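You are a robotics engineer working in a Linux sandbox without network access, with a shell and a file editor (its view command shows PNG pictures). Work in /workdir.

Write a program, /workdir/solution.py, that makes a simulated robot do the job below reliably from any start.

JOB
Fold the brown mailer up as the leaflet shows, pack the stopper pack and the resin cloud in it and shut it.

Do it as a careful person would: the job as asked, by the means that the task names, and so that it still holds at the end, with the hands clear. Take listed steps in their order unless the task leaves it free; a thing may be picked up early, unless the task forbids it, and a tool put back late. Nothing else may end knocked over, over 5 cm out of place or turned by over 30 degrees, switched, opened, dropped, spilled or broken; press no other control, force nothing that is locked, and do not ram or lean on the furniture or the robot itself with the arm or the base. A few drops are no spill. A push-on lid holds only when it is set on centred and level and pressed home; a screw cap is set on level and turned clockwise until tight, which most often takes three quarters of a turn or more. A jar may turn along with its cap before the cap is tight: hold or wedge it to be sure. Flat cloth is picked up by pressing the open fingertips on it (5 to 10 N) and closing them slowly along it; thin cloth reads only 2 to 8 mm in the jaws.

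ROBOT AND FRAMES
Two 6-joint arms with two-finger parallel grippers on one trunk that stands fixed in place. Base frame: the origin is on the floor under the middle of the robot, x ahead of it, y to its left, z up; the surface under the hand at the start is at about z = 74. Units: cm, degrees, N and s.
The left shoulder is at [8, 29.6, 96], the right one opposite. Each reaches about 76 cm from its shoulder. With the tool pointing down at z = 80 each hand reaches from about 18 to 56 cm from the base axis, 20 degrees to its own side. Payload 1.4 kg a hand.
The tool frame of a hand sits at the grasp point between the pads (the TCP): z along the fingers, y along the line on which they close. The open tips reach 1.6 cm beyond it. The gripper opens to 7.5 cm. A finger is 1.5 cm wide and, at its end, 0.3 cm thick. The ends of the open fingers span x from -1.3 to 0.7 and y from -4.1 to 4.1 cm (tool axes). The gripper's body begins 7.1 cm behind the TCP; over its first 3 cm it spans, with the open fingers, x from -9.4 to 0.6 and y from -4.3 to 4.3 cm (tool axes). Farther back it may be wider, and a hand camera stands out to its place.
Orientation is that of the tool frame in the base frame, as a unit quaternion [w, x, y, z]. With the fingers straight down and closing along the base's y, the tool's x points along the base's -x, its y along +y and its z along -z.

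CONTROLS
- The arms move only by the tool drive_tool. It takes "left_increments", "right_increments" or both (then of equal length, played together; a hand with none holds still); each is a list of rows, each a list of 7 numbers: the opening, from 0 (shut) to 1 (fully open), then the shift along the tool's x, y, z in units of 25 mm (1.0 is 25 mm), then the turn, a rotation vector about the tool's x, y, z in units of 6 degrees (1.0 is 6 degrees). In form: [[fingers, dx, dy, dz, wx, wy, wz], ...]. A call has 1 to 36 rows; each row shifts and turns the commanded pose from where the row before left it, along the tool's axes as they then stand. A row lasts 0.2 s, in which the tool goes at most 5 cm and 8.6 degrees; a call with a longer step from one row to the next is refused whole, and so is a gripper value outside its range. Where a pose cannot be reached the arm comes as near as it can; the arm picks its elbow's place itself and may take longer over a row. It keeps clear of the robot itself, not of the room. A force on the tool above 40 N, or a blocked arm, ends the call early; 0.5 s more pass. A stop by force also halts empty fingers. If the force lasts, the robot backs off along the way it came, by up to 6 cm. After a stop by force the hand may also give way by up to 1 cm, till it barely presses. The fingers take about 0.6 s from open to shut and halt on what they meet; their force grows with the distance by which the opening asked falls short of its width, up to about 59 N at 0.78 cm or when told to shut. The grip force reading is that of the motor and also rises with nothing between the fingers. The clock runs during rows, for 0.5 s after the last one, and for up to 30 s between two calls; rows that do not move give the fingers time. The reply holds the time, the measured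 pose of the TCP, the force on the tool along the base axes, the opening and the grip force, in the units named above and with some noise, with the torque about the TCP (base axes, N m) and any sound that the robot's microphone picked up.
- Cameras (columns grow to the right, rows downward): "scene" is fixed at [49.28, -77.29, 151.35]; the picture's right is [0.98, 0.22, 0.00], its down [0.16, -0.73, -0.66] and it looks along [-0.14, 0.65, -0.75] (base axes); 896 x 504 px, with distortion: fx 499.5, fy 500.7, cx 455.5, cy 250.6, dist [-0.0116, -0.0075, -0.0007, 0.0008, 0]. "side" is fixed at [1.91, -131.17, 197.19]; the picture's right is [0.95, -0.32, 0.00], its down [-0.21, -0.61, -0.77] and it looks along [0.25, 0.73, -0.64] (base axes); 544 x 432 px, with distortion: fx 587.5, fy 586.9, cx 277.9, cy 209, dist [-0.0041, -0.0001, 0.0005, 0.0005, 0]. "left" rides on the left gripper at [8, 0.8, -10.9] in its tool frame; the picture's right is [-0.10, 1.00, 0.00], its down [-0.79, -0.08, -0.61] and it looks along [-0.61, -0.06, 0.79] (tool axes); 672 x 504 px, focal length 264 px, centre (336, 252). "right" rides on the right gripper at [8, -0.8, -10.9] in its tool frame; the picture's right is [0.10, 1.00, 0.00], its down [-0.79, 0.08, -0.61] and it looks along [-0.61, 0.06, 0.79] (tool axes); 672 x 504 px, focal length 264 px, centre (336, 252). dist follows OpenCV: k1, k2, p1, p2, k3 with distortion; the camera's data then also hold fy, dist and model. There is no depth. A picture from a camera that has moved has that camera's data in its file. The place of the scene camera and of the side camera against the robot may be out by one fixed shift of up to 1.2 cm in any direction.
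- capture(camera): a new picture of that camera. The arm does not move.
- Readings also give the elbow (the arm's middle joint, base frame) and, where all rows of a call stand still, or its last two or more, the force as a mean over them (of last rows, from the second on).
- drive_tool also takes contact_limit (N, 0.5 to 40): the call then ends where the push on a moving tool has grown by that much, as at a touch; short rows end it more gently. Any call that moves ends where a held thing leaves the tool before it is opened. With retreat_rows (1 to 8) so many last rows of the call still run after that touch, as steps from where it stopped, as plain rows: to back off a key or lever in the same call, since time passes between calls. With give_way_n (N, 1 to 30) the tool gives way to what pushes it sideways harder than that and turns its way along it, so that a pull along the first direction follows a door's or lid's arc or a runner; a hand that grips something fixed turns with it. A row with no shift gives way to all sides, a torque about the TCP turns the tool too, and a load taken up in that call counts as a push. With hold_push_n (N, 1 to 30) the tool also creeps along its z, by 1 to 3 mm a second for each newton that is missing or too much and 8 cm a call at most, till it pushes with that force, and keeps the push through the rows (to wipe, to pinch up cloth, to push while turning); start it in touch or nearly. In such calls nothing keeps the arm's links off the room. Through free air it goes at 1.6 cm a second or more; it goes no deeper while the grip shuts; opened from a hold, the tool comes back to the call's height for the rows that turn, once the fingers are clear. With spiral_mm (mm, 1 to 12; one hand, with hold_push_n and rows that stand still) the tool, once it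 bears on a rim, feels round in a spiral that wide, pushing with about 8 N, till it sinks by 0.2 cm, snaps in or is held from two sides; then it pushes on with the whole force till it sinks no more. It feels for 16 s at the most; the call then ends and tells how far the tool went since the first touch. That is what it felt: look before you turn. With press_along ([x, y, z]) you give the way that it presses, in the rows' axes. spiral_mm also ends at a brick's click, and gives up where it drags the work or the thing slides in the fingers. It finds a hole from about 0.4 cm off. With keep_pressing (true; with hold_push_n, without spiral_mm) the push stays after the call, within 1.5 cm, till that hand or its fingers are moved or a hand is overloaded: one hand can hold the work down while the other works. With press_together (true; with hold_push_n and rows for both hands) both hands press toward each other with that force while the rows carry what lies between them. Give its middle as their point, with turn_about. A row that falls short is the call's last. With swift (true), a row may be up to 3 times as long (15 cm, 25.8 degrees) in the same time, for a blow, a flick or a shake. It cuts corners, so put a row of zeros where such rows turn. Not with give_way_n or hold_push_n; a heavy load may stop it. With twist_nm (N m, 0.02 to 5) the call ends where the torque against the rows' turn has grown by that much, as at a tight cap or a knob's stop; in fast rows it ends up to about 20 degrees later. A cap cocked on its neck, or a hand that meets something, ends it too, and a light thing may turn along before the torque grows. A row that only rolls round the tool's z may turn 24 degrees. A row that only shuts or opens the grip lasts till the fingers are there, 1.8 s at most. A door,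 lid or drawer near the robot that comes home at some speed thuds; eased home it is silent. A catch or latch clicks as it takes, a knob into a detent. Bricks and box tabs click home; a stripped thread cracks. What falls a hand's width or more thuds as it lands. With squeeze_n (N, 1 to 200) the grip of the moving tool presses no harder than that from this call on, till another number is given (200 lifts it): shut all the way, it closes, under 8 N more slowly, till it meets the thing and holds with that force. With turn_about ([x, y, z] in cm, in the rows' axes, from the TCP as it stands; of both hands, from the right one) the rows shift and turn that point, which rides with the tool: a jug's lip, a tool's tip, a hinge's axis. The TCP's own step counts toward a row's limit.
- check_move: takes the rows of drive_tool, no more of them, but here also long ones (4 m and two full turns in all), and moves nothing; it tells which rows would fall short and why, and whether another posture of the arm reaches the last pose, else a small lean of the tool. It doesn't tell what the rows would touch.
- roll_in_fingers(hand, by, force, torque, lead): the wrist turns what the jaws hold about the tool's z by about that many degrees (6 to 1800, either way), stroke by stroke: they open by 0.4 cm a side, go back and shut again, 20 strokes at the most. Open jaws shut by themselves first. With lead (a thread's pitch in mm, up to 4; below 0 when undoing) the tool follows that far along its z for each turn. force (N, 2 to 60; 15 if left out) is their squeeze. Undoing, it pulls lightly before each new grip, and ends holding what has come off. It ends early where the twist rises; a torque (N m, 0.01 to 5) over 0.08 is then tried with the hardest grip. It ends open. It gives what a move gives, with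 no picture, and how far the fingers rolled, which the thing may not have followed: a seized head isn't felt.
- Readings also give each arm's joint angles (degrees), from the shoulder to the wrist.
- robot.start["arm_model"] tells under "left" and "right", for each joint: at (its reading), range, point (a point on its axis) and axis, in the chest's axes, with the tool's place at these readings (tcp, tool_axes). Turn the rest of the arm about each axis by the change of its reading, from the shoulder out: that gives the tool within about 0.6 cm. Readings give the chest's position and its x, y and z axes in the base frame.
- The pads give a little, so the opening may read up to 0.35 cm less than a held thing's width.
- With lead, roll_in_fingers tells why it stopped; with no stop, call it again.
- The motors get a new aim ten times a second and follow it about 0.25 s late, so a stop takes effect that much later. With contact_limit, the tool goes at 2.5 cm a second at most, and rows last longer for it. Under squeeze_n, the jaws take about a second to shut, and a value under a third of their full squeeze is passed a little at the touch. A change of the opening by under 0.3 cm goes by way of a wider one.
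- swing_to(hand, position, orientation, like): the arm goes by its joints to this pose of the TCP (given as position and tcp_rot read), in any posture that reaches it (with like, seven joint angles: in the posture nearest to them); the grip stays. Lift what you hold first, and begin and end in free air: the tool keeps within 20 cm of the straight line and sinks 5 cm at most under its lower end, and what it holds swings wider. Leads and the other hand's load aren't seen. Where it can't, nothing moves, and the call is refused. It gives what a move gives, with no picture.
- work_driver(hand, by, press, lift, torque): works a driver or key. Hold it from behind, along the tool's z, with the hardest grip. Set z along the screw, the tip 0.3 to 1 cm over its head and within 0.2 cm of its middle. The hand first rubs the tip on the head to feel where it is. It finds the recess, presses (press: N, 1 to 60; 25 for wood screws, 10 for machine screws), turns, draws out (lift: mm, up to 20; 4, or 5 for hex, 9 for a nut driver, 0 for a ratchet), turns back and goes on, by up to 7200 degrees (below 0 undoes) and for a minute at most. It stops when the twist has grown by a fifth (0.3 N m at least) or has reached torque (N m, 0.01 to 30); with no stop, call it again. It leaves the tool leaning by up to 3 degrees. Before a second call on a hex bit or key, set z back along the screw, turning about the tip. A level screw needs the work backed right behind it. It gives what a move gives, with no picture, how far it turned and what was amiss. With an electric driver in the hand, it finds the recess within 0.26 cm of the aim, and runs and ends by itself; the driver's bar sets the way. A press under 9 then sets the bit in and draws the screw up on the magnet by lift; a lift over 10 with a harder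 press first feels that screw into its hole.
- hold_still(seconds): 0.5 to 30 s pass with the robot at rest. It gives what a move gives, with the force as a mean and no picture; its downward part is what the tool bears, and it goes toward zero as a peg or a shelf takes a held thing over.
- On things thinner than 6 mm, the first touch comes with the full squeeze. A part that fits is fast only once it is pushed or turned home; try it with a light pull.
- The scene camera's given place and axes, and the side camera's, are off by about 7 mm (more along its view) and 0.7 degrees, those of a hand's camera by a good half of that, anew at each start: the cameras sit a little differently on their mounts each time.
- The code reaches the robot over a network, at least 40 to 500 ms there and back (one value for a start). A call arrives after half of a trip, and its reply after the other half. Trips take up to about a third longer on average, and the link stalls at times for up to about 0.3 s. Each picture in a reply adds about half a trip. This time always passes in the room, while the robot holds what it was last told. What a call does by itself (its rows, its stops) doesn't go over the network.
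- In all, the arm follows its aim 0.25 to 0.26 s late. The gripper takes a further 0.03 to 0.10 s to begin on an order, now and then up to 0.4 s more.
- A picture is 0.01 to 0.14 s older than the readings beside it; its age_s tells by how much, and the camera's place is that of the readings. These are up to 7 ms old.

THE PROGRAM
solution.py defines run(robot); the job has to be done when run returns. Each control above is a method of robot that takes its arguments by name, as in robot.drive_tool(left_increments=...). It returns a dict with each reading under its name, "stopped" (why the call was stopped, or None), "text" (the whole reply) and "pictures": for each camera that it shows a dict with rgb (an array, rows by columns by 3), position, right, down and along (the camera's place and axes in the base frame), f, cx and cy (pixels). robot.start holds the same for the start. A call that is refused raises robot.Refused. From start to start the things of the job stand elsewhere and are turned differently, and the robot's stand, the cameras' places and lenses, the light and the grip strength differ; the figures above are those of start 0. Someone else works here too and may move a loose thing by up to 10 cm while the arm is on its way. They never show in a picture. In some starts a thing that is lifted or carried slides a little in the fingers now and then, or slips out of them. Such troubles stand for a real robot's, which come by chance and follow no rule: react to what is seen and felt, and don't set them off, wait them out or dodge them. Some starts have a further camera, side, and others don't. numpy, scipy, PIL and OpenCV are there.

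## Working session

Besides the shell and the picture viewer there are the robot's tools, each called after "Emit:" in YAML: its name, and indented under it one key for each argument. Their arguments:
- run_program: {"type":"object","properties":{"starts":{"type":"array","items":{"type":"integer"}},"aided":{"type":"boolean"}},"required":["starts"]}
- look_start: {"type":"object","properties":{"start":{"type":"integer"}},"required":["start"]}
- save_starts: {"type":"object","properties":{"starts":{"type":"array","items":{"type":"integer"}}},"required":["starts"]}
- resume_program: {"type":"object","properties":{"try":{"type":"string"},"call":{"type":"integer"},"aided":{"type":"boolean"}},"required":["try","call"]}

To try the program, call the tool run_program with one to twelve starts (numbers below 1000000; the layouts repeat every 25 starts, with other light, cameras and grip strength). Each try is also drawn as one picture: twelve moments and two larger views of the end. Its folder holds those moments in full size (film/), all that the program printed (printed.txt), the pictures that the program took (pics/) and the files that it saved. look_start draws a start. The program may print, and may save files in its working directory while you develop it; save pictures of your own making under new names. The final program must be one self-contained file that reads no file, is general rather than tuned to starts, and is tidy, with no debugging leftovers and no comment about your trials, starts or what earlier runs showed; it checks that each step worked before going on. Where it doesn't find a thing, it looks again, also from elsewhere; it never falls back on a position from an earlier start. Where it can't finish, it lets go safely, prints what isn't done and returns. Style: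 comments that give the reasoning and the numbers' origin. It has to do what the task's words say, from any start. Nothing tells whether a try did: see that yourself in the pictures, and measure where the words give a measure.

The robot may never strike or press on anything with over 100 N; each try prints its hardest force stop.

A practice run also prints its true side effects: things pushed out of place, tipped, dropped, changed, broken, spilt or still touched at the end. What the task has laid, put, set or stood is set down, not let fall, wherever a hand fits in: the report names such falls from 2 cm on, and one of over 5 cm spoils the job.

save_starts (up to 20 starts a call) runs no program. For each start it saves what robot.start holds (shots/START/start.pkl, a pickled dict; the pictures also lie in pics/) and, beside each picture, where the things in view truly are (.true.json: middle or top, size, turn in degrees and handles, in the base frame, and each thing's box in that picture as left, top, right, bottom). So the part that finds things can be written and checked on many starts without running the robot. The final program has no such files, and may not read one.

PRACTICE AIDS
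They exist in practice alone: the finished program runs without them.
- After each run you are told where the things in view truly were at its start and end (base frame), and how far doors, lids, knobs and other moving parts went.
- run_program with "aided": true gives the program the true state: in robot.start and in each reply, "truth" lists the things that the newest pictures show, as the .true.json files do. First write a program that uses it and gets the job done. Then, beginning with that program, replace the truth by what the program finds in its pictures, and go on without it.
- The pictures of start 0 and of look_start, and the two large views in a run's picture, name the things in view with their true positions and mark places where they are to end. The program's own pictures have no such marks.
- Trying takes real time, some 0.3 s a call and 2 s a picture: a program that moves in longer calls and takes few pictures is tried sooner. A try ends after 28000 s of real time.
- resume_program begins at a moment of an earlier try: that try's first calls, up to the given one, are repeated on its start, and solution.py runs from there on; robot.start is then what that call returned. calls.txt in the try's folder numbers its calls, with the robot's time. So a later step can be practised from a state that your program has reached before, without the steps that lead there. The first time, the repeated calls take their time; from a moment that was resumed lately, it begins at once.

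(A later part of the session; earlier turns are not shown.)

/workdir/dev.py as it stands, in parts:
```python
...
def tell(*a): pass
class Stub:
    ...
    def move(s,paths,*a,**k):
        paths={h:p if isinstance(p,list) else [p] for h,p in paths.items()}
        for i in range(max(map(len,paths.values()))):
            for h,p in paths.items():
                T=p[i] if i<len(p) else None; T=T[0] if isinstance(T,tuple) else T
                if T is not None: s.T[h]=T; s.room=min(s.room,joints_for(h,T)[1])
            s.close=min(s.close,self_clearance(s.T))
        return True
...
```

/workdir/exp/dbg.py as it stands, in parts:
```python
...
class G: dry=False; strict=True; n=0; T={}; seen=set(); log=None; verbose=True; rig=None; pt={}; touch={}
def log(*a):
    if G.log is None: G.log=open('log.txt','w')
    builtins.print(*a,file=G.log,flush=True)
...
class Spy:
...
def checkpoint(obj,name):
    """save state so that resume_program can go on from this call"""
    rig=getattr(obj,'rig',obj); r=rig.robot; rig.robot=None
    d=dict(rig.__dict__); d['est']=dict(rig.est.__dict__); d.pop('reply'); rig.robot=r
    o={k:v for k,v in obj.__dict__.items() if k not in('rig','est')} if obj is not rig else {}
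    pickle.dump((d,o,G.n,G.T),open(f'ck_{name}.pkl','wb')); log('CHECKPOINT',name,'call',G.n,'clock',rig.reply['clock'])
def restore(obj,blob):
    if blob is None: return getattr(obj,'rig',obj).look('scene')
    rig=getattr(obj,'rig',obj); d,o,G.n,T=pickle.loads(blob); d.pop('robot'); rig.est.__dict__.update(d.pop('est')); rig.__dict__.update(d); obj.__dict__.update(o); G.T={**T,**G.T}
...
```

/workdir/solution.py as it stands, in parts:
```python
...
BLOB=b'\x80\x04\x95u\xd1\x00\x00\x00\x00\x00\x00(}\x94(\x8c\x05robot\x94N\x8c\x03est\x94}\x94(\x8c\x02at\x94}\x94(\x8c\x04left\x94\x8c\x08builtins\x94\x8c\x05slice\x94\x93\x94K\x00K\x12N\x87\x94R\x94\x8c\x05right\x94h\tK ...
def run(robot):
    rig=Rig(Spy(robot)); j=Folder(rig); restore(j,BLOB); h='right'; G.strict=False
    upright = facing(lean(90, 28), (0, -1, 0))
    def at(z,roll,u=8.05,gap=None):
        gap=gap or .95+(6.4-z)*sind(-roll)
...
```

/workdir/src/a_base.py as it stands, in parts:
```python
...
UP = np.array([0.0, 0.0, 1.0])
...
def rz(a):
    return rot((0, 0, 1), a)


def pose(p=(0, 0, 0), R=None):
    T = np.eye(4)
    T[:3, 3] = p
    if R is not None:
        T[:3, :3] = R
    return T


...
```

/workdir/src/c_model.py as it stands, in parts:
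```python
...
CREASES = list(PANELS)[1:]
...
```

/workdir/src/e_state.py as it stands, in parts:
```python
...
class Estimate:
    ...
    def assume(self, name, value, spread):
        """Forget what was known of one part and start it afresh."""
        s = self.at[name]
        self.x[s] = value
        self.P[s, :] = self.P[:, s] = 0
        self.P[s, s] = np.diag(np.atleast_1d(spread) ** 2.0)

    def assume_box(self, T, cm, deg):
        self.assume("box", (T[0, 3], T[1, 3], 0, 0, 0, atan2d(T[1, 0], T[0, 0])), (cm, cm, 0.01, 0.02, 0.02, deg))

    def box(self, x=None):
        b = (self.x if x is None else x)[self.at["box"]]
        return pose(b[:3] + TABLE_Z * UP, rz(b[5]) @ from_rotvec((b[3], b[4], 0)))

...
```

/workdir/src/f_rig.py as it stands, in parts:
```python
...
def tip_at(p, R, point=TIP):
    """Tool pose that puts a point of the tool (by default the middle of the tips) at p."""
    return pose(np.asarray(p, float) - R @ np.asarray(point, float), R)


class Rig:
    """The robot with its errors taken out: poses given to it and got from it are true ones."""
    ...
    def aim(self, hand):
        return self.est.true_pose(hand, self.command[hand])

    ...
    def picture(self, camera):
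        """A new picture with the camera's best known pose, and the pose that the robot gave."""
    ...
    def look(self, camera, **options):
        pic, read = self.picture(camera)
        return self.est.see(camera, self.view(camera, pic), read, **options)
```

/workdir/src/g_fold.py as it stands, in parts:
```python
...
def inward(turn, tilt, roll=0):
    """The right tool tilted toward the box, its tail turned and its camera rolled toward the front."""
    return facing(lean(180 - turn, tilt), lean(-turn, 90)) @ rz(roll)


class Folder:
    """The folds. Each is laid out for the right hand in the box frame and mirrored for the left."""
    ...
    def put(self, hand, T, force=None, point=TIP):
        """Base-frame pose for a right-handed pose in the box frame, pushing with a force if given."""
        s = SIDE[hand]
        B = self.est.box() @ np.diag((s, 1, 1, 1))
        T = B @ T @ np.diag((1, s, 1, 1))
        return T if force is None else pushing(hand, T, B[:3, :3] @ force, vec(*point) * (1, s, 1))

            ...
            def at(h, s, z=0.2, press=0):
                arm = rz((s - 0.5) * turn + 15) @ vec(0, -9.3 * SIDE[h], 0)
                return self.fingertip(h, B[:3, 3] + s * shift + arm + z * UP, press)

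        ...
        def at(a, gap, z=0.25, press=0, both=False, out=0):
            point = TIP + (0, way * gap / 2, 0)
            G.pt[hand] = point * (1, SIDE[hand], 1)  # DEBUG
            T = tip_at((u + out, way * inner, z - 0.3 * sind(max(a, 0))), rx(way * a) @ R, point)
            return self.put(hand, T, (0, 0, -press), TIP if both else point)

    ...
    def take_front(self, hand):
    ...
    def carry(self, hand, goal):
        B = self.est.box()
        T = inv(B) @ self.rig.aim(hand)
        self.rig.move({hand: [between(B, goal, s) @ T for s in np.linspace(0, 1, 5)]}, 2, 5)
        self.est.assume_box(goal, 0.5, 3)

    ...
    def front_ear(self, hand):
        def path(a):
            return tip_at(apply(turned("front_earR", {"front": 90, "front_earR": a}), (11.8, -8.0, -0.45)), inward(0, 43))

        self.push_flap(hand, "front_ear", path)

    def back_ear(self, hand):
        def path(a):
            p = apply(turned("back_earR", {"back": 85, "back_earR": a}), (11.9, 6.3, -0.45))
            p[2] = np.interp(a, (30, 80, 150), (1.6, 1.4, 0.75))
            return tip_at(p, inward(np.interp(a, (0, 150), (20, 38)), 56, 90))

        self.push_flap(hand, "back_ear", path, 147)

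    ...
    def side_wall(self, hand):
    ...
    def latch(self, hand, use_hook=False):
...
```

View /workdir/start0/pics/000_scene.png

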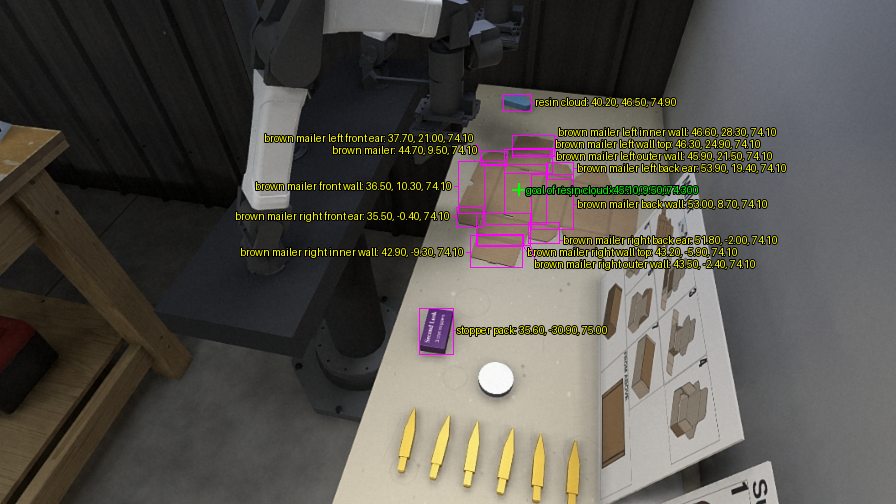

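```bash
cd /workdir && cat sim; ls runs | tail -8; ls runs/041_start15 runs/046_start15; ./lg runs/041_start15
```

```text
#!/usr/bin/env python3
# my own rough physics model with the robot's API: ./sim [k=v ...]; runs solution.py; frames -> v/frames.pkl
import os,sys,pickle,numpy as np,mujoco,time
os.chdir('/workdir/v'); ns={}; exec(compile(open('/workdir/solution.py').read(),'solution.py','exec'),ns); globals().update(ns)
O=dict(x=44,y=0,yaw=-90,seed=0,err=0.0,v=1,mu=1.0,k=1.0,cc=.45,load='',save='',ang='',lim=178)
for a in sys.argv[1:]:
    k,v=a.split('=',1); O[k]=v if isinstance(O.get(k),str) else float(v)
rng=np.random.default_rng(int(O['seed']))
f=lambda a:' '.join(f'{x:.6g}' for x in np.ravel(a)); m_=lambda a:f(np.array(a)/100)
assets=[]
def mesh(name,P,extra=''):
    assets.append(f'<mesh name="{name}" vertex="{m_(P)}"/>'); return f'<geom name="{name}" type="mesh" mesh="{name}" {extra}/>'
LEN=dict(front=17.2,back=17.2,lid=15.4,tuck=14.4,front_ear=5.8,back_ear=5.8,wing=9.3,outer=10.3,top=9.6,inner=9.5)
def panel(n):
    par,at,out,ol,_=PANELS[n]; ol=ol.copy()
    if 'ear' in n: ol[:2,1]*=5.55/5.32
    P=np.array([(*p,z) for p in ol for z in (0,BOARD)]); s=f'<body name="{n}">'
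    if par is None: s+='<freejoint name="box"/>'
    else:
        k=.0128*LEN[n.rstrip('LR')]*O['k']
        s+=f'<joint name="{n}" pos="{m_(at)}" axis="{out[1]} {-out[0]} 0" stiffness="{k}" damping="{k*.04}" frictionloss="{k*.04}" solreffriction=".004 1" solimpfriction=".999 .9999 .001" armature="1e-5" range="-60 {O["lim"]}" solreflimit=".004 1"/>'
    s+=mesh(n,P,f'density="160" friction="{O["cc"]}"')
    return s+''.join(panel(c) for c in PANELS if PANELS[c][0]==n)+'</body>'
KP=JOINT_STIFFNESS; FR=[.5,1,.9,.2,.12,.08]
def arm(h):
    pos=[ARM_BASE[h],(2,0,0),(0,0,26.4),(24.5,0,6),(7.4,0,0),(0,0,0)]; ax=['0 0 1','0 1 0','0 1 0','0 1 0','0 0 1','1 0 0']; s=''; H=h[0].upper()
    for i in range(6): s+=f'<body pos="{m_(pos[i])}" gravcomp="1"><inertial pos="0 0 0" mass=".5" diaginertia="1e-3 1e-3 1e-3"/><joint name="{h}{i}" axis="{ax[i]}" stiffness="{KP[i]}" damping="{KP[i]*.1}" frictionloss="{FR[i]}" solreffriction=".004 1" solimpfriction=".999 .9999 .001" armature=".005"/>'+{2:f'<geom name="{H}arm" type="capsule" fromto="0 0 .055 .245 0 .06" size=".038" contype="2" conaffinity="1"/>',3:f'<geom name="{H}w4" type="capsule" fromto="0 0 0 .074 0 .06" size=".038" contype="2" conaffinity="1"/><geom name="{H}w5" type="capsule" fromto=".074 0 .03 .074 0 .07" size=".036" contype="2" conaffinity="1"/>'}.get(i,'')
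    c='contype="2" conaffinity="1" density="500"'
    s+=f'<body name="{h}" gravcomp="1" pos="{m_(-TOOL_AT_ZERO@WRIST_IN_TOOL)}" xyaxes="{f(TOOL_AT_ZERO.T[:2])}">'
    G_=gripper_pieces(0); s+=mesh(H+'palm',block((-9.4,.6),(-4.3,4.3),(-10,-7.1)),c)+mesh(H+'motor',G_[1],c)+mesh(H+'cam',block((6.8,10),(-2.2,2.2),(-13.4,-10.2)),c)+mesh(H+'rod',block((-1.5,7),(-.8,.8),(-12.6,-11)),c)
    for k,sg in enumerate((-1,1)):
        s+=f'<body gravcomp="1"><joint name="{h}f{k}" type="slide" axis="0 {sg} 0" damping="60" armature=".5" range="0 .0375" solreflimit=".004 1"/>'+''.join(mesh(f'{H}f{"-+"[k]}{j}',G_[2+4*k+j],c+f' priority="1" friction="{O["mu"]}" solref=".006 1"') for j in range(4))+'</body>'
    return s+'</body>'*7
ITEMS={'pack':(4,2.25,1),'cloud':(4.1,2.4,.9)}
body=panel('floor')+arm('left')+arm('right')+''.join(f'<body name="{n}" pos="{m_((40,-40+80*i,74+s[2]))}"><freejoint name="{n}"/>'+mesh(n,block(*[(-a,a) for a in s]),'mass=".04" friction=".4"')+'</body>' for i,(n,s) in enumerate(ITEMS.items()))
xml=f'''<mujoco><option timestep=".002" integrator="implicitfast" cone="elliptic" impratio="30" noslip_iterations="5"><flag multiccd="enable"/></option><default><geom solref=".004 1" solimp=".99 .999 .0005"/></default><asset>{"".join(assets)}</asset>
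<worldbody><geom name="table" type="plane" size="2 2 1" pos="0 0 .74" friction=".4" priority="0"/>{body}</worldbody>
<equality>{"".join(f'<joint joint1="{h}f0" joint2="{h}f1" solref=".004 1"/>' for h in HANDS)}</equality>
<actuator>{"".join(f'<position name="{h}" joint="{h}f0" kp="30000" forcerange="-118 118"/>' for h in HANDS)}</actuator></mujoco>'''
M=mujoco.MjModel.from_xml_string(xml); M.opt.noslip_iterations=int(O.get('ns',0)); M.opt.impratio=O.get('ir',100); M.dof_armature[:3]=O.get('arm',.1); M.dof_armature[3:6]=O.get('arm',.1)*.01; M.geom_solref[:,0]=O.get('sr',.006); D=mujoco.MjData(M)
adr=lambda n:M.joint(n).qposadr[0]
CA=np.array([adr(n) for n in CREASES]); QA={h:np.array([adr(f'{h}{i}') for i in range(6)]) for h in HANDS}
JID=[M.joint(n).id for n in CREASES]; MYLD=np.array([.0125*LEN[n.rstrip('LR')] for n in CREASES])
def bodyT(n): b=D.body(n); return pose(b.xpos*100,b.xmat.reshape(3,3))
class Fake:
    Refused=RuntimeError
    def __init__(s):
        s.T=dict(PARK); s.g={h:7.5 for h in HANDS}; s.go=dict(s.g); s.rest=np.zeros(len(CA)); s.lock=np.zeros(len(CA),bool); s.off={h:np.zeros(6) for h in HANDS}
        D.qpos[:7]=(O['x']/100,O['y']/100,.74,cosd(O['yaw']/2),0,0,sind(O['yaw']/2)); s.frames=[]; s.touch={}; s.peak=np.zeros(len(CA)); s.sq={h:59 for h in HANDS}
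        for h in HANDS: D.qpos[QA[h]]=np.radians(joints_for(h,s.T[h])[0]); D.qpos[[adr(h+'f0'),adr(h+'f1')]]=.0375
        for a in filter(None,O['ang'].split(',')):
            n,v=a.split(':')
            for i,c in enumerate(CREASES):
                if n in (c,c.rstrip('LR')): s.rest[i]=float(v); D.qpos[CA[i]]=np.radians(float(v))
        ns['BLOB']=None
        if O['load']: d,D.qpos[:],ns['BLOB']=pickle.load(open(f'st_{O["load"]}.pkl','rb')); s.__dict__.update(d)
        s.frames=[]; s.q={h:np.radians(joints_for(h,s.T[h])[0]) for h in HANDS}; s.text=[]
        s.go_row({},.2); s.start=s.reply()
    def wrench(s,h):
        F=np.zeros(3); b=np.zeros(6); H=h[0].upper(); tot={}
        for i in range(D.ncon):
            c=D.contact[i]; n1,n2=M.geom(c.geom1).name,M.geom(c.geom2).name
            if H in (n1[0],n2[0]):
                mujoco.mj_contactForce(M,D,i,b); F+=b[:3]@c.frame.reshape(3,3)*(1 if n2[0]==H else -1)
                k=n1+':'+n2 if n1[0]==H else n2+':'+n1
                tot[k]=tot.get(k,0)+b[0]
        for k,x in tot.items():
            if x>.05: s.touch[k]=max(s.touch.get(k,0),x)
        return F
    def go_row(s,new,dur):
        q0=dict(s.q)
        for h,T in new.items():
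            s.off[h]=s.off[h]*.98+np.linalg.norm(T[:3,3]-s.T[h][:3,3])**.5*.15*rng.normal(size=6)*O['err']*vec(1,1,.7,2,2,2)
            s.T[h]=T; s.q[h]=np.radians(np.clip(joints_for(h,nudged(T,s.off[h]))[0],JOINT_LOW-2,JOINT_HIGH+2))
        n=int(dur/.02+.5)
        for k in range(n):
            for h in HANDS:
                M.qpos_spring[QA[h]]=q0[h]+(s.q[h]-q0[h])*(k+1)/n
                s.go[h]+=np.clip(s.g[h]-s.go[h],-.25,.25); D.actuator(h).ctrl=(s.go[h] if s.go[h]>.01 else -.6)/200; M.actuator(h).forcerange[0]=-2*min(s.sq[h],25)
            a=np.degrees(D.qpos[CA]); r=s.rest
            up=a>r+10; r[:]=np.where(up,np.maximum(r,.55*(a-10)),r); r+=np.where(up,np.maximum(.65*(a-10)-r,0),0)*.02/8
            s.peak=np.maximum(s.peak,a); r[:]=np.minimum(r,a+np.where(s.peak>30,4,10)); M.jnt_stiffness[JID]=np.where(s.lock,2,MYLD/np.radians(np.maximum(10,.45*s.peak+5.5))); r[s.lock]=90; M.qpos_spring[CA]=np.radians(r)
            for S,sg in (('L',-1),('R',1)):
                i=[CREASES.index(c+S) for c in ('outer','top','inner')]
                if not s.lock[i[0]] and a[i].sum()>262 and abs(a[i[0]]-90)<6: s.lock[i]=True; s.text.append('sound: click')
            mujoco.mj_step(M,D,10)
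            if k%3==0:
                for h in HANDS:
                    if np.linalg.norm(s.wrench(h))>42: s.text.append('OVERLOAD '+h)
        s.frames.append((G.n+1,D.geom_xpos.copy()*100,D.geom_xmat.copy()))
    def reply(s):
        r={'stopped':None,'text':'\n'.join(['clock']+sorted(set(s.text))),'clock':round(D.time,1)}; s.text=[]
        for h in HANDS:
            T=nudged(bodyT(h),-s.off[h]); x,y,z,w=Rotation.from_matrix(T[:3,:3]).as_quat()
            r.update({h+'_position':T[:3,3],h+'_tcp_rot':[w,x,y,z],h+'_force':s.wrench(h),h+'_wrist_torque':[0,0,0],h+'_finger_gap':round(D.qpos[adr(h+'f0')]*200,2),h+'_grip_force':round(-D.actuator(h).force[0]/2,1)})
        B=bodyT('floor'); c=apply(B,(0,0,.15))
        r['truth']=[dict(name='brown mailer',centre=c.round(1).tolist(),yaw=round(atan2d(B[1,0],B[0,0])),tilt=round(np.degrees(np.arccos(min(B[2,2],1)))))]+[dict(name=n,now=a) for n,a in zip(CREASES,np.degrees(D.qpos[CA]))]
        r['truth']+=[dict(name=k,centre=bodyT(n)[:3,3],yaw=atan2d(*bodyT(n)[1::-1,0])) for k,n in (('stopper pack','pack'),('resin cloud','cloud'))]
        G.touch=s.touch; return r
    def drive_tool(s,**k):
        hs=[h for h in HANDS if h+'_increments' in k]; s.touch={}
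        for h in hs: s.sq[h]=min(k.get('squeeze_n',s.sq[h]),59)
        for rows in zip(*[k[h+'_increments'] for h in hs]):
            new={}; dur=.2
            for h,row in zip(hs,np.array(rows)):
                if not row[1:].round(6).any(): dur=max(dur,abs(s.go[h]-row[0]*7.5)/12)
                s.g[h]=row[0]*7.5; new[h]=s.T[h]@pose(row[1:4]*2.5,from_rotvec(row[4:]*6))
                assert np.linalg.norm(row[1:4])<=2 and np.linalg.norm(row[4:])*6<=8.6
            s.go_row(new,dur)
        s.go_row({},.6); return s.reply()
    def hold_still(s,seconds): s.touch={}; s.go_row({},seconds); return s.reply()
    def swing_to(s,hand,position,orientation):
        s.go_row({hand:tool_pose({hand+'_position':position,hand+'_tcp_rot':orientation},hand)},2); s.go_row({},.5); return s.reply()
def look(rig,camera,**k):
    B=bodyT('floor'); rig.est.assume_box(B,.05,.2)
    for n,a in zip(CREASES,np.degrees(D.qpos[CA])): rig.est.assume(n,a+rng.normal()*O['err']*8,1)
    return True
Rig.look=look; Rig.picture=lambda *a,**k:None
ns['log']=print; G.dry=True; G.verbose=O['v']>0; G.O=O
_ck=checkpoint
def ck(obj,name):
    if O['err']==0:
        _ck(obj,name); pickle.dump(({k:v for k,v in R.__dict__.items() if k!='frames'},D.qpos.copy(),open(f'ck_{name}.pkl','rb').read()),open(f'st_{name}.pkl','wb'))
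ns['checkpoint']=ck
R=Fake()
for i in np.nonzero(R.lock)[0]: M.jnt_stiffness[M.joint(CREASES[i]).id]=1
t=time.time()
try: run(R)
finally:
    geo=[(i,M.geom(i).name,M.mesh_vert[M.mesh_vertadr[k]:][:M.mesh_vertnum[k]]*100) for i,k in enumerate(M.geom_dataid) if k>=0]
    pickle.dump((geo,R.frames,O),open('frames.pkl','wb')); print('sim',round(D.time),'s in',round(time.time()-t))
040_start15
041_start15
042_start15
043_start15
044_start15
045_start15
046_start15
047_start15
runs/041_start15:
calls.txt
ck_s.pkl
film
film.png
log.txt
moves.pkl
p268_right.jpg
p270_right.jpg
pics
printed.txt
solution.py

runs/046_start15:
calls.txt
ck_e1.pkl
ck_s.pkl
film
film.png
log.txt
moves.pkl
p155_right.jpg
p157_right.jpg
p159_right.jpg
p162_scene.jpg
p163_right.jpg
p166_right.jpg
p168_right.jpg
p170_right.jpg
p173_scene.jpg
p174_right.jpg
p178_right.jpg
p181_right.jpg
p183_right.jpg
p185_right.jpg
p187_right.jpg
p189_right.jpg
p191_right.jpg
p194_right.jpg
pics
printed.txt
solution.py

259 r [6.52 0.2 2.99] e [0.02 0.2 0.19] F [0 -1 2] g 3.46 | [42.0, 2.6, 74.2] -81.0 0 back?86 backER=89 front=84 frontER=89 innerR=94 outerR=89 topR=77 wingR=15
260 r [7.43 0.08 2.98] e [-0.57 0.08 0.18] F [3 -5 1] g 1.66 | [42.1, 2.4, 74.3] -81.0 0 innerR=97 topR=74 wingR=22
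261 r [7.43 0.08 2.99] e [-0.57 0.08 0.19] F [1 -2 2] g 1.64 | [42.1, 2.4, 74.3] -81.0 0
262 r [7.66 0.12 2.72] e [-0.44 0.12 0.52] F [1 -3 12] g 1.66 | [42.1, 2.4, 74.2] -80.0 0
263 r [7.66 0.2 2.39] e [-0.44 0.2 0.79] F [2 -4 16] g 1.7 | [42.1, 2.4, 74.2] -80.0 0
264 r [7.73 0.42 1.65] e [-0.37 0.42 0.65] F [0 -1 14] g 1.55 | [42.1, 2.4, 74.2] -80.0 0 backER=91 frontER=91 innerR=104 topR=70
265 r [7.87 0.42 1.6 ] e [-0.23 0.42 0.6 ] F [1 -2 12] g 1.07 | [42.1, 2.5, 74.2] -81.0 0 innerR=106 topR=74
266 r [7.87 0.38 1.39] e [-0.23 0.38 1.09] F [5 -9 24] g 1.07
266 >> heard: click | [42.1, 2.5, 74.2] -80.0 0 innerR=99 topR=81
267 r [7.08 -0.06 8.85] e [0.08 -0.06 -0.15] F [0 -1 -3] g 2.98 | [42.3, 2.5, 74.2] -80.0 0 backER=89 frontER=89
269 r [3.89 -0.1 6.08] e [-0.11 -0.1 0.08] F [4 -6 0] g 7.5 | [42.3, 2.5, 74.2] -80.0 0
CHECKPOINT s call 270 clock 410.2
```

```bash
cd /workdir && ./lg runs/035_start15 | cut -c1-170; ./lg runs/046_start15 | cut -c1-170
```

```text
107 l [-9.07 -11.15 5.79] e [-0.07 -0.15 -0.21] F [3 0 1] g 3.0
108 fit left 234 258 back=25 backEL=-2 front=19 frontEL=-2 | [43.0, 12.4, 74.2] -66.0 0 back?25 front=21
!! close 109 -0.7
109 l [-5.73 -9.19 1.54] e [-0.23 -0.07 -0.11] F [-1 -1 4] g 3.0 | [43.0, 12.4, 74.2] -66.0 0
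!! close 111 0.1
111 l [-5.69 -8.1 2.93] e [-0.19 -0.05 -0.19] F [2 1 -2] g 0.25 | [43.0, 12.4, 74.3] -66.0 1 front=44
!! close 113 1.3
113 r [18.64 -3.45 2.77] e [0.01 0.12 -0.15] F [1 7 -3] g 0.0
!! close 114 1.3
114 l [-5.3 -4.78 4.45] e [0.2 0.37 0.15] F [-1 -3 2] g 0.25 | [43.7, 12.4, 74.4] -66.0 3 front=84
116 l [-5.73 -6.18 4.35] e [0.27 0.45 0.05] F [3 5 0] g 0.25
117 l [-5.37 -1.76 2.85] e [0.13 0.07 0.2 ] F [-2 -3 8] g 0.25 | [42.3, 13.5, 74.2] -56.0 1 front=140 frontEL=-5 frontER=-5
120 l [-5.41 -5.24 4.25] e [0.09 -0.09 -0.05] F [1 0 1] g 0.25
121 l [-3.1 -5.06 4.37] e [0.1 0.07 0.07] F [-3 0 2] g 0.25
122 r [19.08 -2.83 1.58] e [0.08 0.17 0.18] F [0 -1 3] g 0.0
123 r [19.16 -3.24 -0.32] e [-0.34 1.36 1.04] F [-1 -6 13] g 0.0
124 l [-5.59 -6.35 10.03] e [-0.09 -0.14 -0.21] F [0 0 -2] g 2.96
125 l [-17.14 1.98 9.96] e [-0.14 -0.02 -0.04] F [1 -5 -1] g 2.96
126 fit left 273 284 back=25 backEL=-2 front=84 frontEL=-2 | [43.1, 10.7, 74.2] -64.0 0 front=84
CHECKPOINT f call 126 clock 215.8
127 l [-14.43 8.77 5.03] e [-0.23 0.06 0.05] F [-1 -1 2] g 4.54
128 fit left 209 221 back=25 backEL=-1 front=83 frontEL=-2 | [43.1, 10.7, 74.2] -64.0 0
129 l [-10.86 7.89 2.65] e [-0.22 -0.13 -0.01] F [0 2 0] g 4.54 | [43.1, 10.7, 74.2] -64.0 0
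131 l [-10.72 7.9 2.69] e [-0.08 -0.11 0.03] F [0 4 1] g 0.21 | [43.3, 10.9, 74.3] -64.0 1 backEL=26 wingL=17
133 l [-11.09 4.75 3.62] e [-0.19 -0.13 -0.17] F [2 3 -3] g 0.21 | [43.0, 10.8, 74.3] -63.0 1 back=93
135 l [-11.09 3.45 3.39] e [-0.21 -0.12 -0.06] F [2 2 2] g 0.21 | [43.0, 10.8, 74.3] -63.0 1 back=118 backEL=-7
137 l [-11.02 2.58 2.86] e [-0.16 -0.02 0.05] F [-6 2 5] g 0.21 | [43.0, 10.8, 74.3] -63.0 1 backEL=-10 backER=-5 wingL=-5
140 l [-11.05 5.61 3.58] e [-0.16 -0.06 -0.19] F [-2 -6 2] g 0.21
141 l [-16.13 5.6 5.44] e [-0.24 -0.19 -0.33] F [1 -1 -3] g 3.0 | [43.2, 10.8, 74.2] -64.0 0 back?80
CHECKPOINT b call 142 clock 256.7
143 l [-17.13 0.02 9.81] e [-0.13 0.02 -0.19] F [0 4 -1] g 3.0
144 l [-8.74 -6.3 9.12] e [-0.24 -0.08 -0.11] F [-3 -2 2] g 3.51
145 fit left 208 229 back=79 backEL=-1 front=83 frontEL=-2 | [43.2, 10.8, 74.2] -64.0 0
146 l [-5.66 -5.19 4.28] e [-0.16 -0.04 -0.02] F [-2 -3 1] g 0.25
147 r [25.06 -20.27 11.76] e [0.13 0.38 -0.03] F [1 5 0] g 0.0
148 l [-2.69 -1.86 4.39] e [-0. 0.03 0.09] F [-3 -3 3] g 0.25
149 r [17.51 -3.84 6.61] e [0.13 0.13 -0.07] F [0 -1 2] g 0.0
150 fit right 222 242 back=79 backEL=-1 front=90 frontEL=-2 | [43.7, 5.6, 74.2] -105.0 0 front=90
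CHECKPOINT c call 150 clock 269.7
151 r [11.79 -6.89 2.72] e [0.03 -0.05 0.06] F [5 -3 4] g 0.0
152 r [11.54 -3.65 2.72] e [0.1 -0.64 0.06] F [4 -6 2] g 0.0 | [44.3, 5.7, 74.2] -105.0 0 back=78 frontER=32
154 r [9.27 -1.86 2.54] e [0.38 -0.06 -0.12] F [5 -4 2] g 0.0 | [44.3, 5.7, 74.2] -105.0 0 frontER=88
156 r [7.53 -2.11 2.61] e [0.33 0.13 -0.05] F [3 -1 2] g 0.0 | [44.0, 5.8, 74.2] -105.0 0 frontER=121
158 r [6.38 -3.07 2.58] e [0.25 0.14 -0.08] F [4 1 1] g 0.0 | [44.0, 5.8, 74.2] -105.0 0 frontER=150
161 r [14.55 -0.85 2.62] e [-0.07 0.26 -0.03] F [-2 2 -2] g 0.0 | [44.0, 5.8, 74.2] -105.0 0 frontER=87
CHECKPOINT e call 162 clock 287.4

151 r [21.76 -2.38 11.94] e [0.15 0.14 -0.1 ] F [-3 3 -2] g 0.0
152 l [-3.23 -6.67 4.31] e [-0.03 0.09 0.01] F [0 6 0] g 0.25
153 r [11.21 7.47 1.85] e [-0.01 0.11 0.25] F [1 0 1] g 0.0
154 r [11.85 4.43 1.63] e [0.1 0.36 0.03] F [1 -2 -1] g 0.0 | [43.0, 4.7, 74.2] -92.0 0 back?78 backER=20 front=89
156 r [9.24 1.85 1.07] e [0.14 -0.02 -0.24] F [1 2 -2] g 0.0 | [43.0, 4.8, 74.1] -92.0 0 back=83 backER=86
158 r [6.03 2.85 0.85] e [0.06 -0.05 0.07] F [1 -2 2] g 0.0 | [43.0, 4.8, 74.1] -91.0 0 back=80 backER=145
161 r [14.27 0.73 4.2 ] e [0.12 0.23 -0.05] F [-1 3 -4] g 0.0 | [43.0, 4.8, 74.1] -91.0 0 back=77 backER=84 | [43.2, 4.9, 74.2] -90.0 0 frontER=22 | [43.2, 4.9, 74.2] -90
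CHECKPOINT e1 call 174 clock 313.6 | [43.1, 5.2, 75.1] -91.0 5 outerL=3 | [43.1, 4.8, 74.3] -91.0 1 innerR=8 outerR=39 topR=9 | [43.1, 4.8, 74.3] -91.0 1 backER=88 frontE
CHECKPOINT s call 191 clock 336.2
192 r [8.29 -0.31 2.88] e [-0.21 0.69 0.48] F [-2 2 4] g 1.32 | [43.1, 4.8, 74.2] -91.0 1 innerR=111 topR=61
193 r [8.34 -0.46 2.77] e [-0.15 0.54 0.77] F [5 -4 8] g 0.9 | [43.1, 4.8, 74.2] -90.0 1 innerR=120 topR=59
195 r [8.35 -0.39 2.62] e [-0.15 0.61 1.22] F [7 -6 20] g 0.97 | [43.2, 4.9, 74.2] -90.0 1
196 r [8.4 -0.4 2.38] e [-0.1 0.6 1.48] F [7 -9 28] g 0.99 | [43.2, 4.9, 74.2] -90.0 1
197 r [8.47 -0.51 2.02] e [-0.03 0.49 1.62] F [7 -9 30] g 1.01 | [43.2, 4.9, 74.2] -90.0 0
```

```bash
cd /workdir && cat > exp/e1.py <<'E'
def run(robot):
    rig=Rig(Spy(robot)); j=Folder(rig); restore(j,BLOB); G.verbose=False
    j.take_front('right')
    rig.move({'left':[(None,3),rig.aim('left')@pose(-6*UP),j.put('left',tip_at((20,0,10),inward(20,50,60)))]})
    j.carry('right',pose((43,0,74),rz(-90))); rig.look('left'); rig.picture('scene'); tell()
    j.back_ear('left'); j.front_ear('left'); checkpoint(j,'e2')
    j.side_wall('left'); checkpoint(j,'s2'); G.verbose=True
    j.latch('left'); checkpoint(j,'l2')
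E
./mk exp/e1.py runs/041_start15/ck_s.pkl && ./dry
```

```text
dry ok 62 s 300 calls
```

Emit:
resume_program:
  try: "041_start15"
  call: 270
  aided: true

```text
start 15: the program crashed; ended at 492 s after 52 calls; force stops 0; side effects: mailer front is still touched; mailer left front ear is still touched; picture: runs/048_start15/film.png
truly, at the start (base frame, cm): brown mailer middle [39.1, 11.0, 74.2], turned -71.0 degrees; stopper pack middle [43.8, -23.3, 75.0], turned 85.0 degrees; brown mailer inside top [39.4, 11.1, 74.3], turned -71.0 degrees; resin cloud middle [51.0, 46.2, 74.9], turned 49.0 degrees; brown mailer right front ear middle [34.9, -1.8, 74.2], turned to -0.0 degrees (shut 90.0, open 0.0); brown mailer right wall top middle [44.1, -3.6, 74.2], turned to -0.0 degrees (shut 90.0, open 0.0); brown mailer right inner wall middle [45.2, -6.9, 74.2], turned to -0.0 degrees (shut 90.0, open 0.0); brown mailer right outer wall middle [43.0, -0.4, 74.2], turned to 0.0 degrees (shut 90.0, open 0.0); brown mailer left front ear middle [27.8, 18.5, 74.2], turned to -0.0 degrees (shut 90.0, open 0.0); brown mailer front wall middle [31.2, 8.3, 74.2], turned to -0.0 degrees (shut 90.0, open 0.0); brown mailer left outer wall middle [35.1, 22.3, 74.2], turned to 0.0 degrees (shut 90.0, open 0.0); brown mailer left wall top middle [34.0, 25.6, 74.2], turned to -0.0 degrees (shut 90.0, open 0.0); brown mailer left inner wall middle [32.9, 28.8, 74.2], turned to -0.0 degrees (shut 90.0, open 0.0); brown mailer right back ear middle [50.3, 3.5, 74.2], turned to -0.0 degrees (shut 90.0, open 0.0); brown mailer left back ear middle [43.3, 23.8, 74.2], turned to -0.0 degrees (shut 90.0, open 0.0); brown mailer back wall middle [46.9, 13.7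, 74.2], turned to -0.0 degrees (shut 90.0, open 0.0)
truly, at the end (base frame, cm): brown mailer middle [42.8, -0.1, 74.2], turned -91.0 degrees; stopper pack middle [44.0, -21.2, 75.0], turned 84.0 degrees; resin cloud middle [51.0, 46.2, 74.9], turned 49.0 degrees; brown mailer left front ear middle [40.1, 8.4, 77.1], turned to 91.9 degrees (shut 90.0, open 0.0); brown mailer right wall top middle [42.7, -8.6, 80.5], turned to 81.8 degrees (shut 90.0, open 0.0); brown mailer right inner wall middle [42.7, -8.2, 77.5], turned to 97.4 degrees (shut 90.0, open 0.0); brown mailer left outer wall middle [43.0, 11.9, 74.2], turned to 0.2 degrees (shut 90.0, open 0.0); brown mailer right outer wall middle [42.7, -8.9, 77.3], turned to 89.6 degrees (shut 90.0, open 0.0); brown mailer left back ear middle [46.6, 9.7, 77.4], turned to 54.4 degrees (shut 90.0, open 0.0); brown mailer front wall middle [37.7, 0.0, 77.3], turned to 90.6 degrees (shut 90.0, open 0.0); brown mailer left wall top middle [43.0, 15.4, 74.2], turned to 0.3 degrees (shut 90.0, open 0.0); brown mailer right back ear middle [45.9, -8.6, 77.4], turned to 89.4 degrees (shut 90.0, open 0.0); brown mailer left inner wall middle [43.1, 18.8, 74.2], turned to 0.5 degrees (shut 90.0, open 0.0); brown mailer back wall middle [48.3, -0.1, 77.3], turned to 83.2 degrees (shut 90.0, open 0.0); brown mailer left lid wing middle [49.5, 9.8, 85.4], turned to 1.1 degrees (shut 90.0, open 0.0); brown mailer right lid wing middle [48.4, -10.0, 85.5], turned to 22.3 degrees (shut 90.0, open 0.0)
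truly, parts that move: brown mailer right front ear turns from 90 (shut) to 0 (open) degrees: -0 at the start, -0 to 90.7 on the way, 89.5 at the end; brown mailer right wall top turns from 90 (shut) to 0 (open) degrees: -0 at the start, -0 to 81.8 on the way, 81.8 at the end; brown mailer right inner wall turns from 90 (shut) to 0 (open) degrees: -0 at the start, -0 to 106 on the way, 97.4 at the end; brown mailer right outer wall turns from 90 (shut) to 0 (open) degrees: 0 at the start, 0 to 90.4 on the way, 89.6 at the end; brown mailer left front ear turns from 90 (shut) to 0 (open) degrees: -0 at the start, -0.9 to 117.3 on the way, 91.9 at the end; brown mailer front wall turns from 90 (shut) to 0 (open) degrees: -0 at the start, -0 to 90.6 on the way, 90.6 at the end; brown mailer left outer wall turns from 90 (shut) to 0 (open) degrees: 0 at the start, -0.5 to 0.5 on the way, 0.2 at the end; brown mailer left wall top turns from 90 (shut) to 0 (open) degrees: -0 at the start, -0 to 1.1 on the way, 0.3 at the end
Traceback (most recent call last):
  File "solution.py", line 1159, in run
    j.latch('left'); checkpoint(j,'l2')
    ~~~~~~~^^^^^^^^
  File "solution.py", line 1072, in latch
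    raise Failed("no click")
<run_path>.Failed: no click
```

```bash
cd /workdir && ./lg | sed 's/ | /\n  /g' | cut -c1-170
```

```text
272 fit right 129 226 back=79 backEL=-1 backER=76 front=89 frontEL=-2 frontER=81
  [42.3, 2.5, 74.2] -80.0 0 back?86 backER?89 front=84 frontER=89 innerR=98 outerR=90 topR=82 wingR=22
276 fit left 183 318 back=79 backEL=-1 backER=77 front=95 frontEL=-2 frontER=80
  [42.8, 0.4, 74.2] -89.0 0 front=90
  [42.4, 0.6, 74.3] -88.0 1 backEL=30
  [42.5, 0.5, 74.2] -89.0 1 backEL=80
  [43.2, -0.1, 74.2] -92.0 0 backEL=97
  [43.2, -0.1, 74.2] -91.0 0 backEL=54
  [43.2, -0.1, 74.1] -91.0 0 back?83
  [43.2, -0.2, 74.1] -91.0 0 frontEL=42
  [43.2, -0.3, 74.2] -91.0 0 frontEL=112
  [43.1, -0.2, 74.1] -91.0 0 frontEL=66
CHECKPOINT e2 call 299 clock 461.9
  [43.1, -0.3, 75.2] -91.0 7
  [42.9, -0.3, 74.2] -90.0 0
  [42.9, -0.2, 74.2] -90.0 0
  [42.9, -0.2, 74.2] -90.0 0
  [42.9, -0.2, 74.2] -90.0 0
  [42.9, -0.2, 74.2] -90.0 0
  [42.9, -0.3, 74.2] -91.0 0 frontEL=69
CHECKPOINT s2 call 316 clock 484.2
317 l [-8.35 -1.76 2.5 ] e [0.15 -0.76 0.1 ] F [4 3 -2] g 1.28
  [42.8, -0.1, 74.2] -90.0 0 frontEL=73
318 l [-7.72 -1.55 2.33] e [0.78 -0.55 0.33] F [-2 -3 2] g 0.25
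  [42.9, 0.0, 74.2] -90.0 0 frontEL=91
320 l [-7.63 -1.61 2.16] e [0.87 -0.61 0.76] F [-4 -4 13] g 0.27
  [42.8, 0.0, 74.2] -91.0 0
321 l [-7.68 -1.61 2.03] e [0.82 -0.61 1.13] F [-2 -6 24] g 0.29
  [42.8, -0.1, 74.2] -91.0 0
322 l [-7.77 -1.75 1.65] e [0.73 -0.75 1.25] F [-3 -4 28] g 0.27
  [42.8, -0.1, 74.2] -91.0 0
```

```bash
cd /workdir && r=$(./last) && ls $r | tr '\n' ' ' && ./mont v/a.jpg 3 440 $r/f276_left.jpg $r/p28[0-6]_left.jpg $r/p30[0-6]_left.jpg
```

```text
calls.txt ck_e2.pkl ck_s2.pkl f272_right.jpg f276_left.jpg film film.png log.txt moves.pkl p272_right.jpg p276_left.jpg p277_scene.jpg p280_left.jpg p282_left.jpg p284_left.jpg p287_scene.jpg p288_left.jpg p291_left.jpg p293_left.jpg p295_left.jpg p298_scene.jpg p299_left.jpg p303_left.jpg p306_left.jpg p308_left.jpg p310_left.jpg p312_left.jpg p314_left.jpg p316_left.jpg p319_left.jpg pics printed.txt solution.py 
```

View /workdir/v/a.jpg

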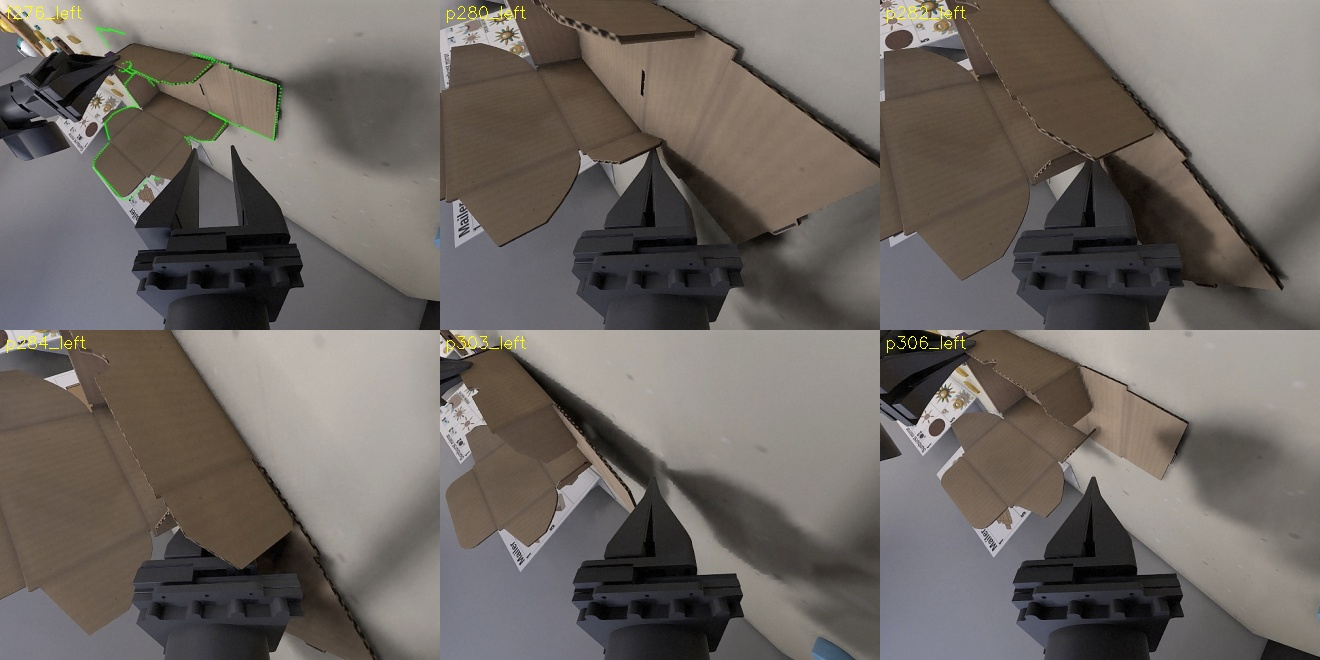

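```bash
cd /workdir && cat >> exp/dbg.py <<'E'
def sync(j,s=2):
    for n in CREASES:
        if n in G.T and 'now' in G.T[n]: j.est.assume(n,G.T[n]['now'],s)
E
cat > exp/e1.py <<'E'
def run(robot):
    rig=Rig(Spy(robot)); j=Folder(rig); restore(j,BLOB); G.verbose=False; sync(j); j.est.assume_box(j.est.box(),.7,4); log(j.est.x[j.est.at['box']])
    rig.look('right'); j.take_front('right'); log(j.est.x[j.est.at['box']])
    rig.move({'left':[(None,3),rig.aim('left')@pose(-6*UP),j.put('left',tip_at((20,0,10),inward(20,50,60)))]})
    j.carry('right',pose((43,2,74),rz(-90))); rig.look('left'); rig.picture('scene'); tell(); log(j.est.x[j.est.at['box']])
    j.back_ear('left'); j.front_ear('left'); checkpoint(j,'e2')
    j.side_wall('left'); checkpoint(j,'s2'); G.verbose=True
    try: j.latch('left'); checkpoint(j,'l2')
    except Failed as e: log(e)
E
./mk exp/e1.py runs/041_start15/ck_s.pkl && ./dry; sed -i 's/^print(out)/print("\\n".join(l if len(l)<200 else l.replace(" | ","\\n  ") for l in out.split("\\n")))/' lg
```

```text
dry ok 62 s 300 calls
```

Emit:
resume_program:
  try: "041_start15"
  call: 270
  aided: true

```text
start 15: the program ran to its end; ended at 493 s after 55 calls; force stops 0; side effects: mailer front is still touched; mailer right roll is still touched; picture: runs/049_start15/film.png
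truly, at the start (base frame, cm): brown mailer middle [39.1, 11.0, 74.2], turned -71.0 degrees; stopper pack middle [43.8, -23.3, 75.0], turned 85.0 degrees; brown mailer inside top [39.4, 11.1, 74.3], turned -71.0 degrees; resin cloud middle [51.0, 46.2, 74.9], turned 49.0 degrees; brown mailer right front ear middle [34.9, -1.8, 74.2], turned to -0.0 degrees (shut 90.0, open 0.0); brown mailer right wall top middle [44.1, -3.6, 74.2], turned to -0.0 degrees (shut 90.0, open 0.0); brown mailer right inner wall middle [45.2, -6.9, 74.2], turned to -0.0 degrees (shut 90.0, open 0.0); brown mailer right outer wall middle [43.0, -0.4, 74.2], turned to 0.0 degrees (shut 90.0, open 0.0); brown mailer left front ear middle [27.8, 18.5, 74.2], turned to -0.0 degrees (shut 90.0, open 0.0); brown mailer front wall middle [31.2, 8.3, 74.2], turned to -0.0 degrees (shut 90.0, open 0.0); brown mailer left outer wall middle [35.1, 22.3, 74.2], turned to 0.0 degrees (shut 90.0, open 0.0); brown mailer left wall top middle [34.0, 25.6, 74.2], turned to -0.0 degrees (shut 90.0, open 0.0); brown mailer left inner wall middle [32.9, 28.8, 74.2], turned to -0.0 degrees (shut 90.0, open 0.0); brown mailer right back ear middle [50.3, 3.5, 74.2], turned to -0.0 degrees (shut 90.0, open 0.0); brown mailer left back ear middle [43.3, 23.8, 74.2], turned to -0.0 degrees (shut 90.0, open 0.0); brown mailer back wall middle [46.9, 13.7, 74.2], turned to -0.0 degrees (shut 90.0, open 0.0)
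truly, at the end (base frame, cm): brown mailer middle [43.5, 1.7, 74.2], turned -90.0 degrees; stopper pack middle [44.0, -21.2, 75.0], turned 84.0 degrees; brown mailer inside top [43.9, 1.7, 74.3], turned -90.0 degrees; resin cloud middle [51.0, 46.2, 74.9], turned 49.0 degrees; brown mailer left wall top middle [43.6, 10.3, 80.5], turned to 78.0 degrees (shut 90.0, open 0.0); brown mailer right wall top middle [43.5, -6.8, 80.5], turned to 82.8 degrees (shut 90.0, open 0.0); brown mailer right inner wall middle [43.5, -6.4, 77.5], turned to 96.5 degrees (shut 90.0, open 0.0); brown mailer right outer wall middle [43.4, -7.1, 77.3], turned to 89.5 degrees (shut 90.0, open 0.0); brown mailer front wall middle [38.3, 1.8, 77.3], turned to 87.9 degrees (shut 90.0, open 0.0); brown mailer left front ear middle [40.6, 10.3, 77.2], turned to 89.4 degrees (shut 90.0, open 0.0); brown mailer left inner wall middle [43.6, 9.9, 77.5], turned to 101.2 degrees (shut 90.0, open 0.0); brown mailer left outer wall middle [43.6, 10.6, 77.3], turned to 89.6 degrees (shut 90.0, open 0.0); brown mailer left lid wing middle [49.9, 11.7, 85.4], turned to 1.1 degrees (shut 90.0, open 0.0); brown mailer right back ear middle [46.6, -6.8, 77.4], turned to 89.4 degrees (shut 90.0, open 0.0); brown mailer left back ear middle [46.8, 10.2, 77.4], turned to 89.4 degrees (shut 90.0, open 0.0); brown mailer right lid wing middle [48.9, -8.1, 85.5], turned to 22.2 degrees (shut 90.0, open 0.0)
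truly, parts that move: brown mailer right front ear turns from 90 (shut) to 0 (open) degrees: -0 at the start, -0 to 89.4 on the way, 89.4 at the end; brown mailer right wall top turns from 90 (shut) to 0 (open) degrees: -0 at the start, -0 to 82.8 on the way, 82.8 at the end; brown mailer right inner wall turns from 90 (shut) to 0 (open) degrees: -0 at the start, -0 to 97.7 on the way, 96.5 at the end; brown mailer right outer wall turns from 90 (shut) to 0 (open) degrees: 0 at the start, 0 to 89.6 on the way, 89.5 at the end; brown mailer left front ear turns from 90 (shut) to 0 (open) degrees: -0 at the start, -0.9 to 159.9 on the way, 89.4 at the end; brown mailer front wall turns from 90 (shut) to 0 (open) degrees: -0 at the start, -0 to 87.9 on the way, 87.9 at the end; brown mailer left outer wall turns from 90 (shut) to 0 (open) degrees: 0 at the start, 0 to 90.4 on the way, 89.6 at the end; brown mailer left wall top turns from 90 (shut) to 0 (open) degrees: -0 at the start, -0 to 94 on the way, 78 at the end
```

```bash
cd /workdir && ./lg
```

```text
[42. 2.6 0. 0. 0. -82. ] | [42.3, 2.5, 74.2] -80.0 0 back?86 backER?89 front=84 frontER=89 innerR=98 outerR=90 topR=82 wingR=22
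[42.36 2.76 -0. 0. -0. -80.11] | [43.4, 2.3, 74.3] -89.0 1 back=88 front=87
[43.52 2.44 0. 0. 0. -89.25]
  [43.1, 2.4, 74.3] -89.0 1 backEL=28
  [43.1, 2.4, 74.3] -89.0 1 backEL=82
  [43.3, 2.3, 74.2] -89.0 1 backEL=127
  [43.3, 2.2, 74.2] -89.0 1 backEL=73
  [43.5, 2.1, 74.2] -90.0 0 frontEL=9
  [43.8, 1.7, 74.1] -91.0 0 frontEL=65
  [43.8, 1.7, 74.1] -91.0 0 frontEL=160
  [43.7, 1.8, 74.2] -91.0 0 frontEL=93
CHECKPOINT e2 call 300 clock 461.9
  [43.7, 1.7, 75.2] -90.0 7
  [43.5, 1.8, 74.3] -91.0 1 back=85 backEL?75 innerL=11 innerR=96 outerL=31 topL=12
  [43.5, 1.7, 74.2] -91.0 1 backEL=88 innerL=6 outerL=82 topL=7
  [43.5, 1.7, 74.2] -91.0 1 backEL=90 innerL=14 outerL=90 topL=42
  [43.5, 1.7, 74.2] -91.0 0 innerL=11 topL=88
  [43.5, 1.7, 74.2] -91.0 0 frontEL=90 innerL=38 outerL=88 topL=94
  [43.6, 1.7, 74.2] -91.0 0 innerL=70
CHECKPOINT s2 call 317 clock 484.3
318 l [-7.89 -1.42 2.58] e [0.61 -0.42 0.18] F [3 3 2] g 1.53 | [43.5, 1.7, 74.2] -91.0 0 innerL=95 outerL=90 topL=75
319 l [-7.85 -1.47 2.48] e [0.65 -0.47 0.48] F [-3 -6 9] g 1.47 | [43.5, 1.8, 74.2] -91.0 0 innerL=99 topL=73
321 l [-8.23 -1.39 2.06] e [0.27 -0.39 0.66] F [0 -1 13] g 1.03 | [43.5, 1.7, 74.2] -90.0 0 innerL=101 topL=79
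322 l [-8.25 -1.46 1.96] e [0.25 -0.46 1.06] F [-1 -5 24] g 1.01
322 >> heard: click | [43.5, 1.7, 74.2] -90.0 0
323 l [-8.84 -1.4 8.89] e [-0.34 -0.4 -0.11] F [-1 -2 -3] g 2.96 | [43.5, 1.7, 74.2] -90.0 0
CHECKPOINT l2 call 325 clock 492.7
```

```bash
cd /workdir && r=$(./last) && ls $r/film | tr '\n' ' ' && CROP=330,60,690,330 ./mont v/a.jpg 2 600 $r/p324_scene.jpg $r/p325_left.jpg
```

```text
00_410s.png 01_423s.png 02_423s.png 03_441s.png 04_441s.png 05_462s.png 06_462s.png 07_488s.png 08_488s.png 09_493s.png 10_493s.png 11_493s.png 
```

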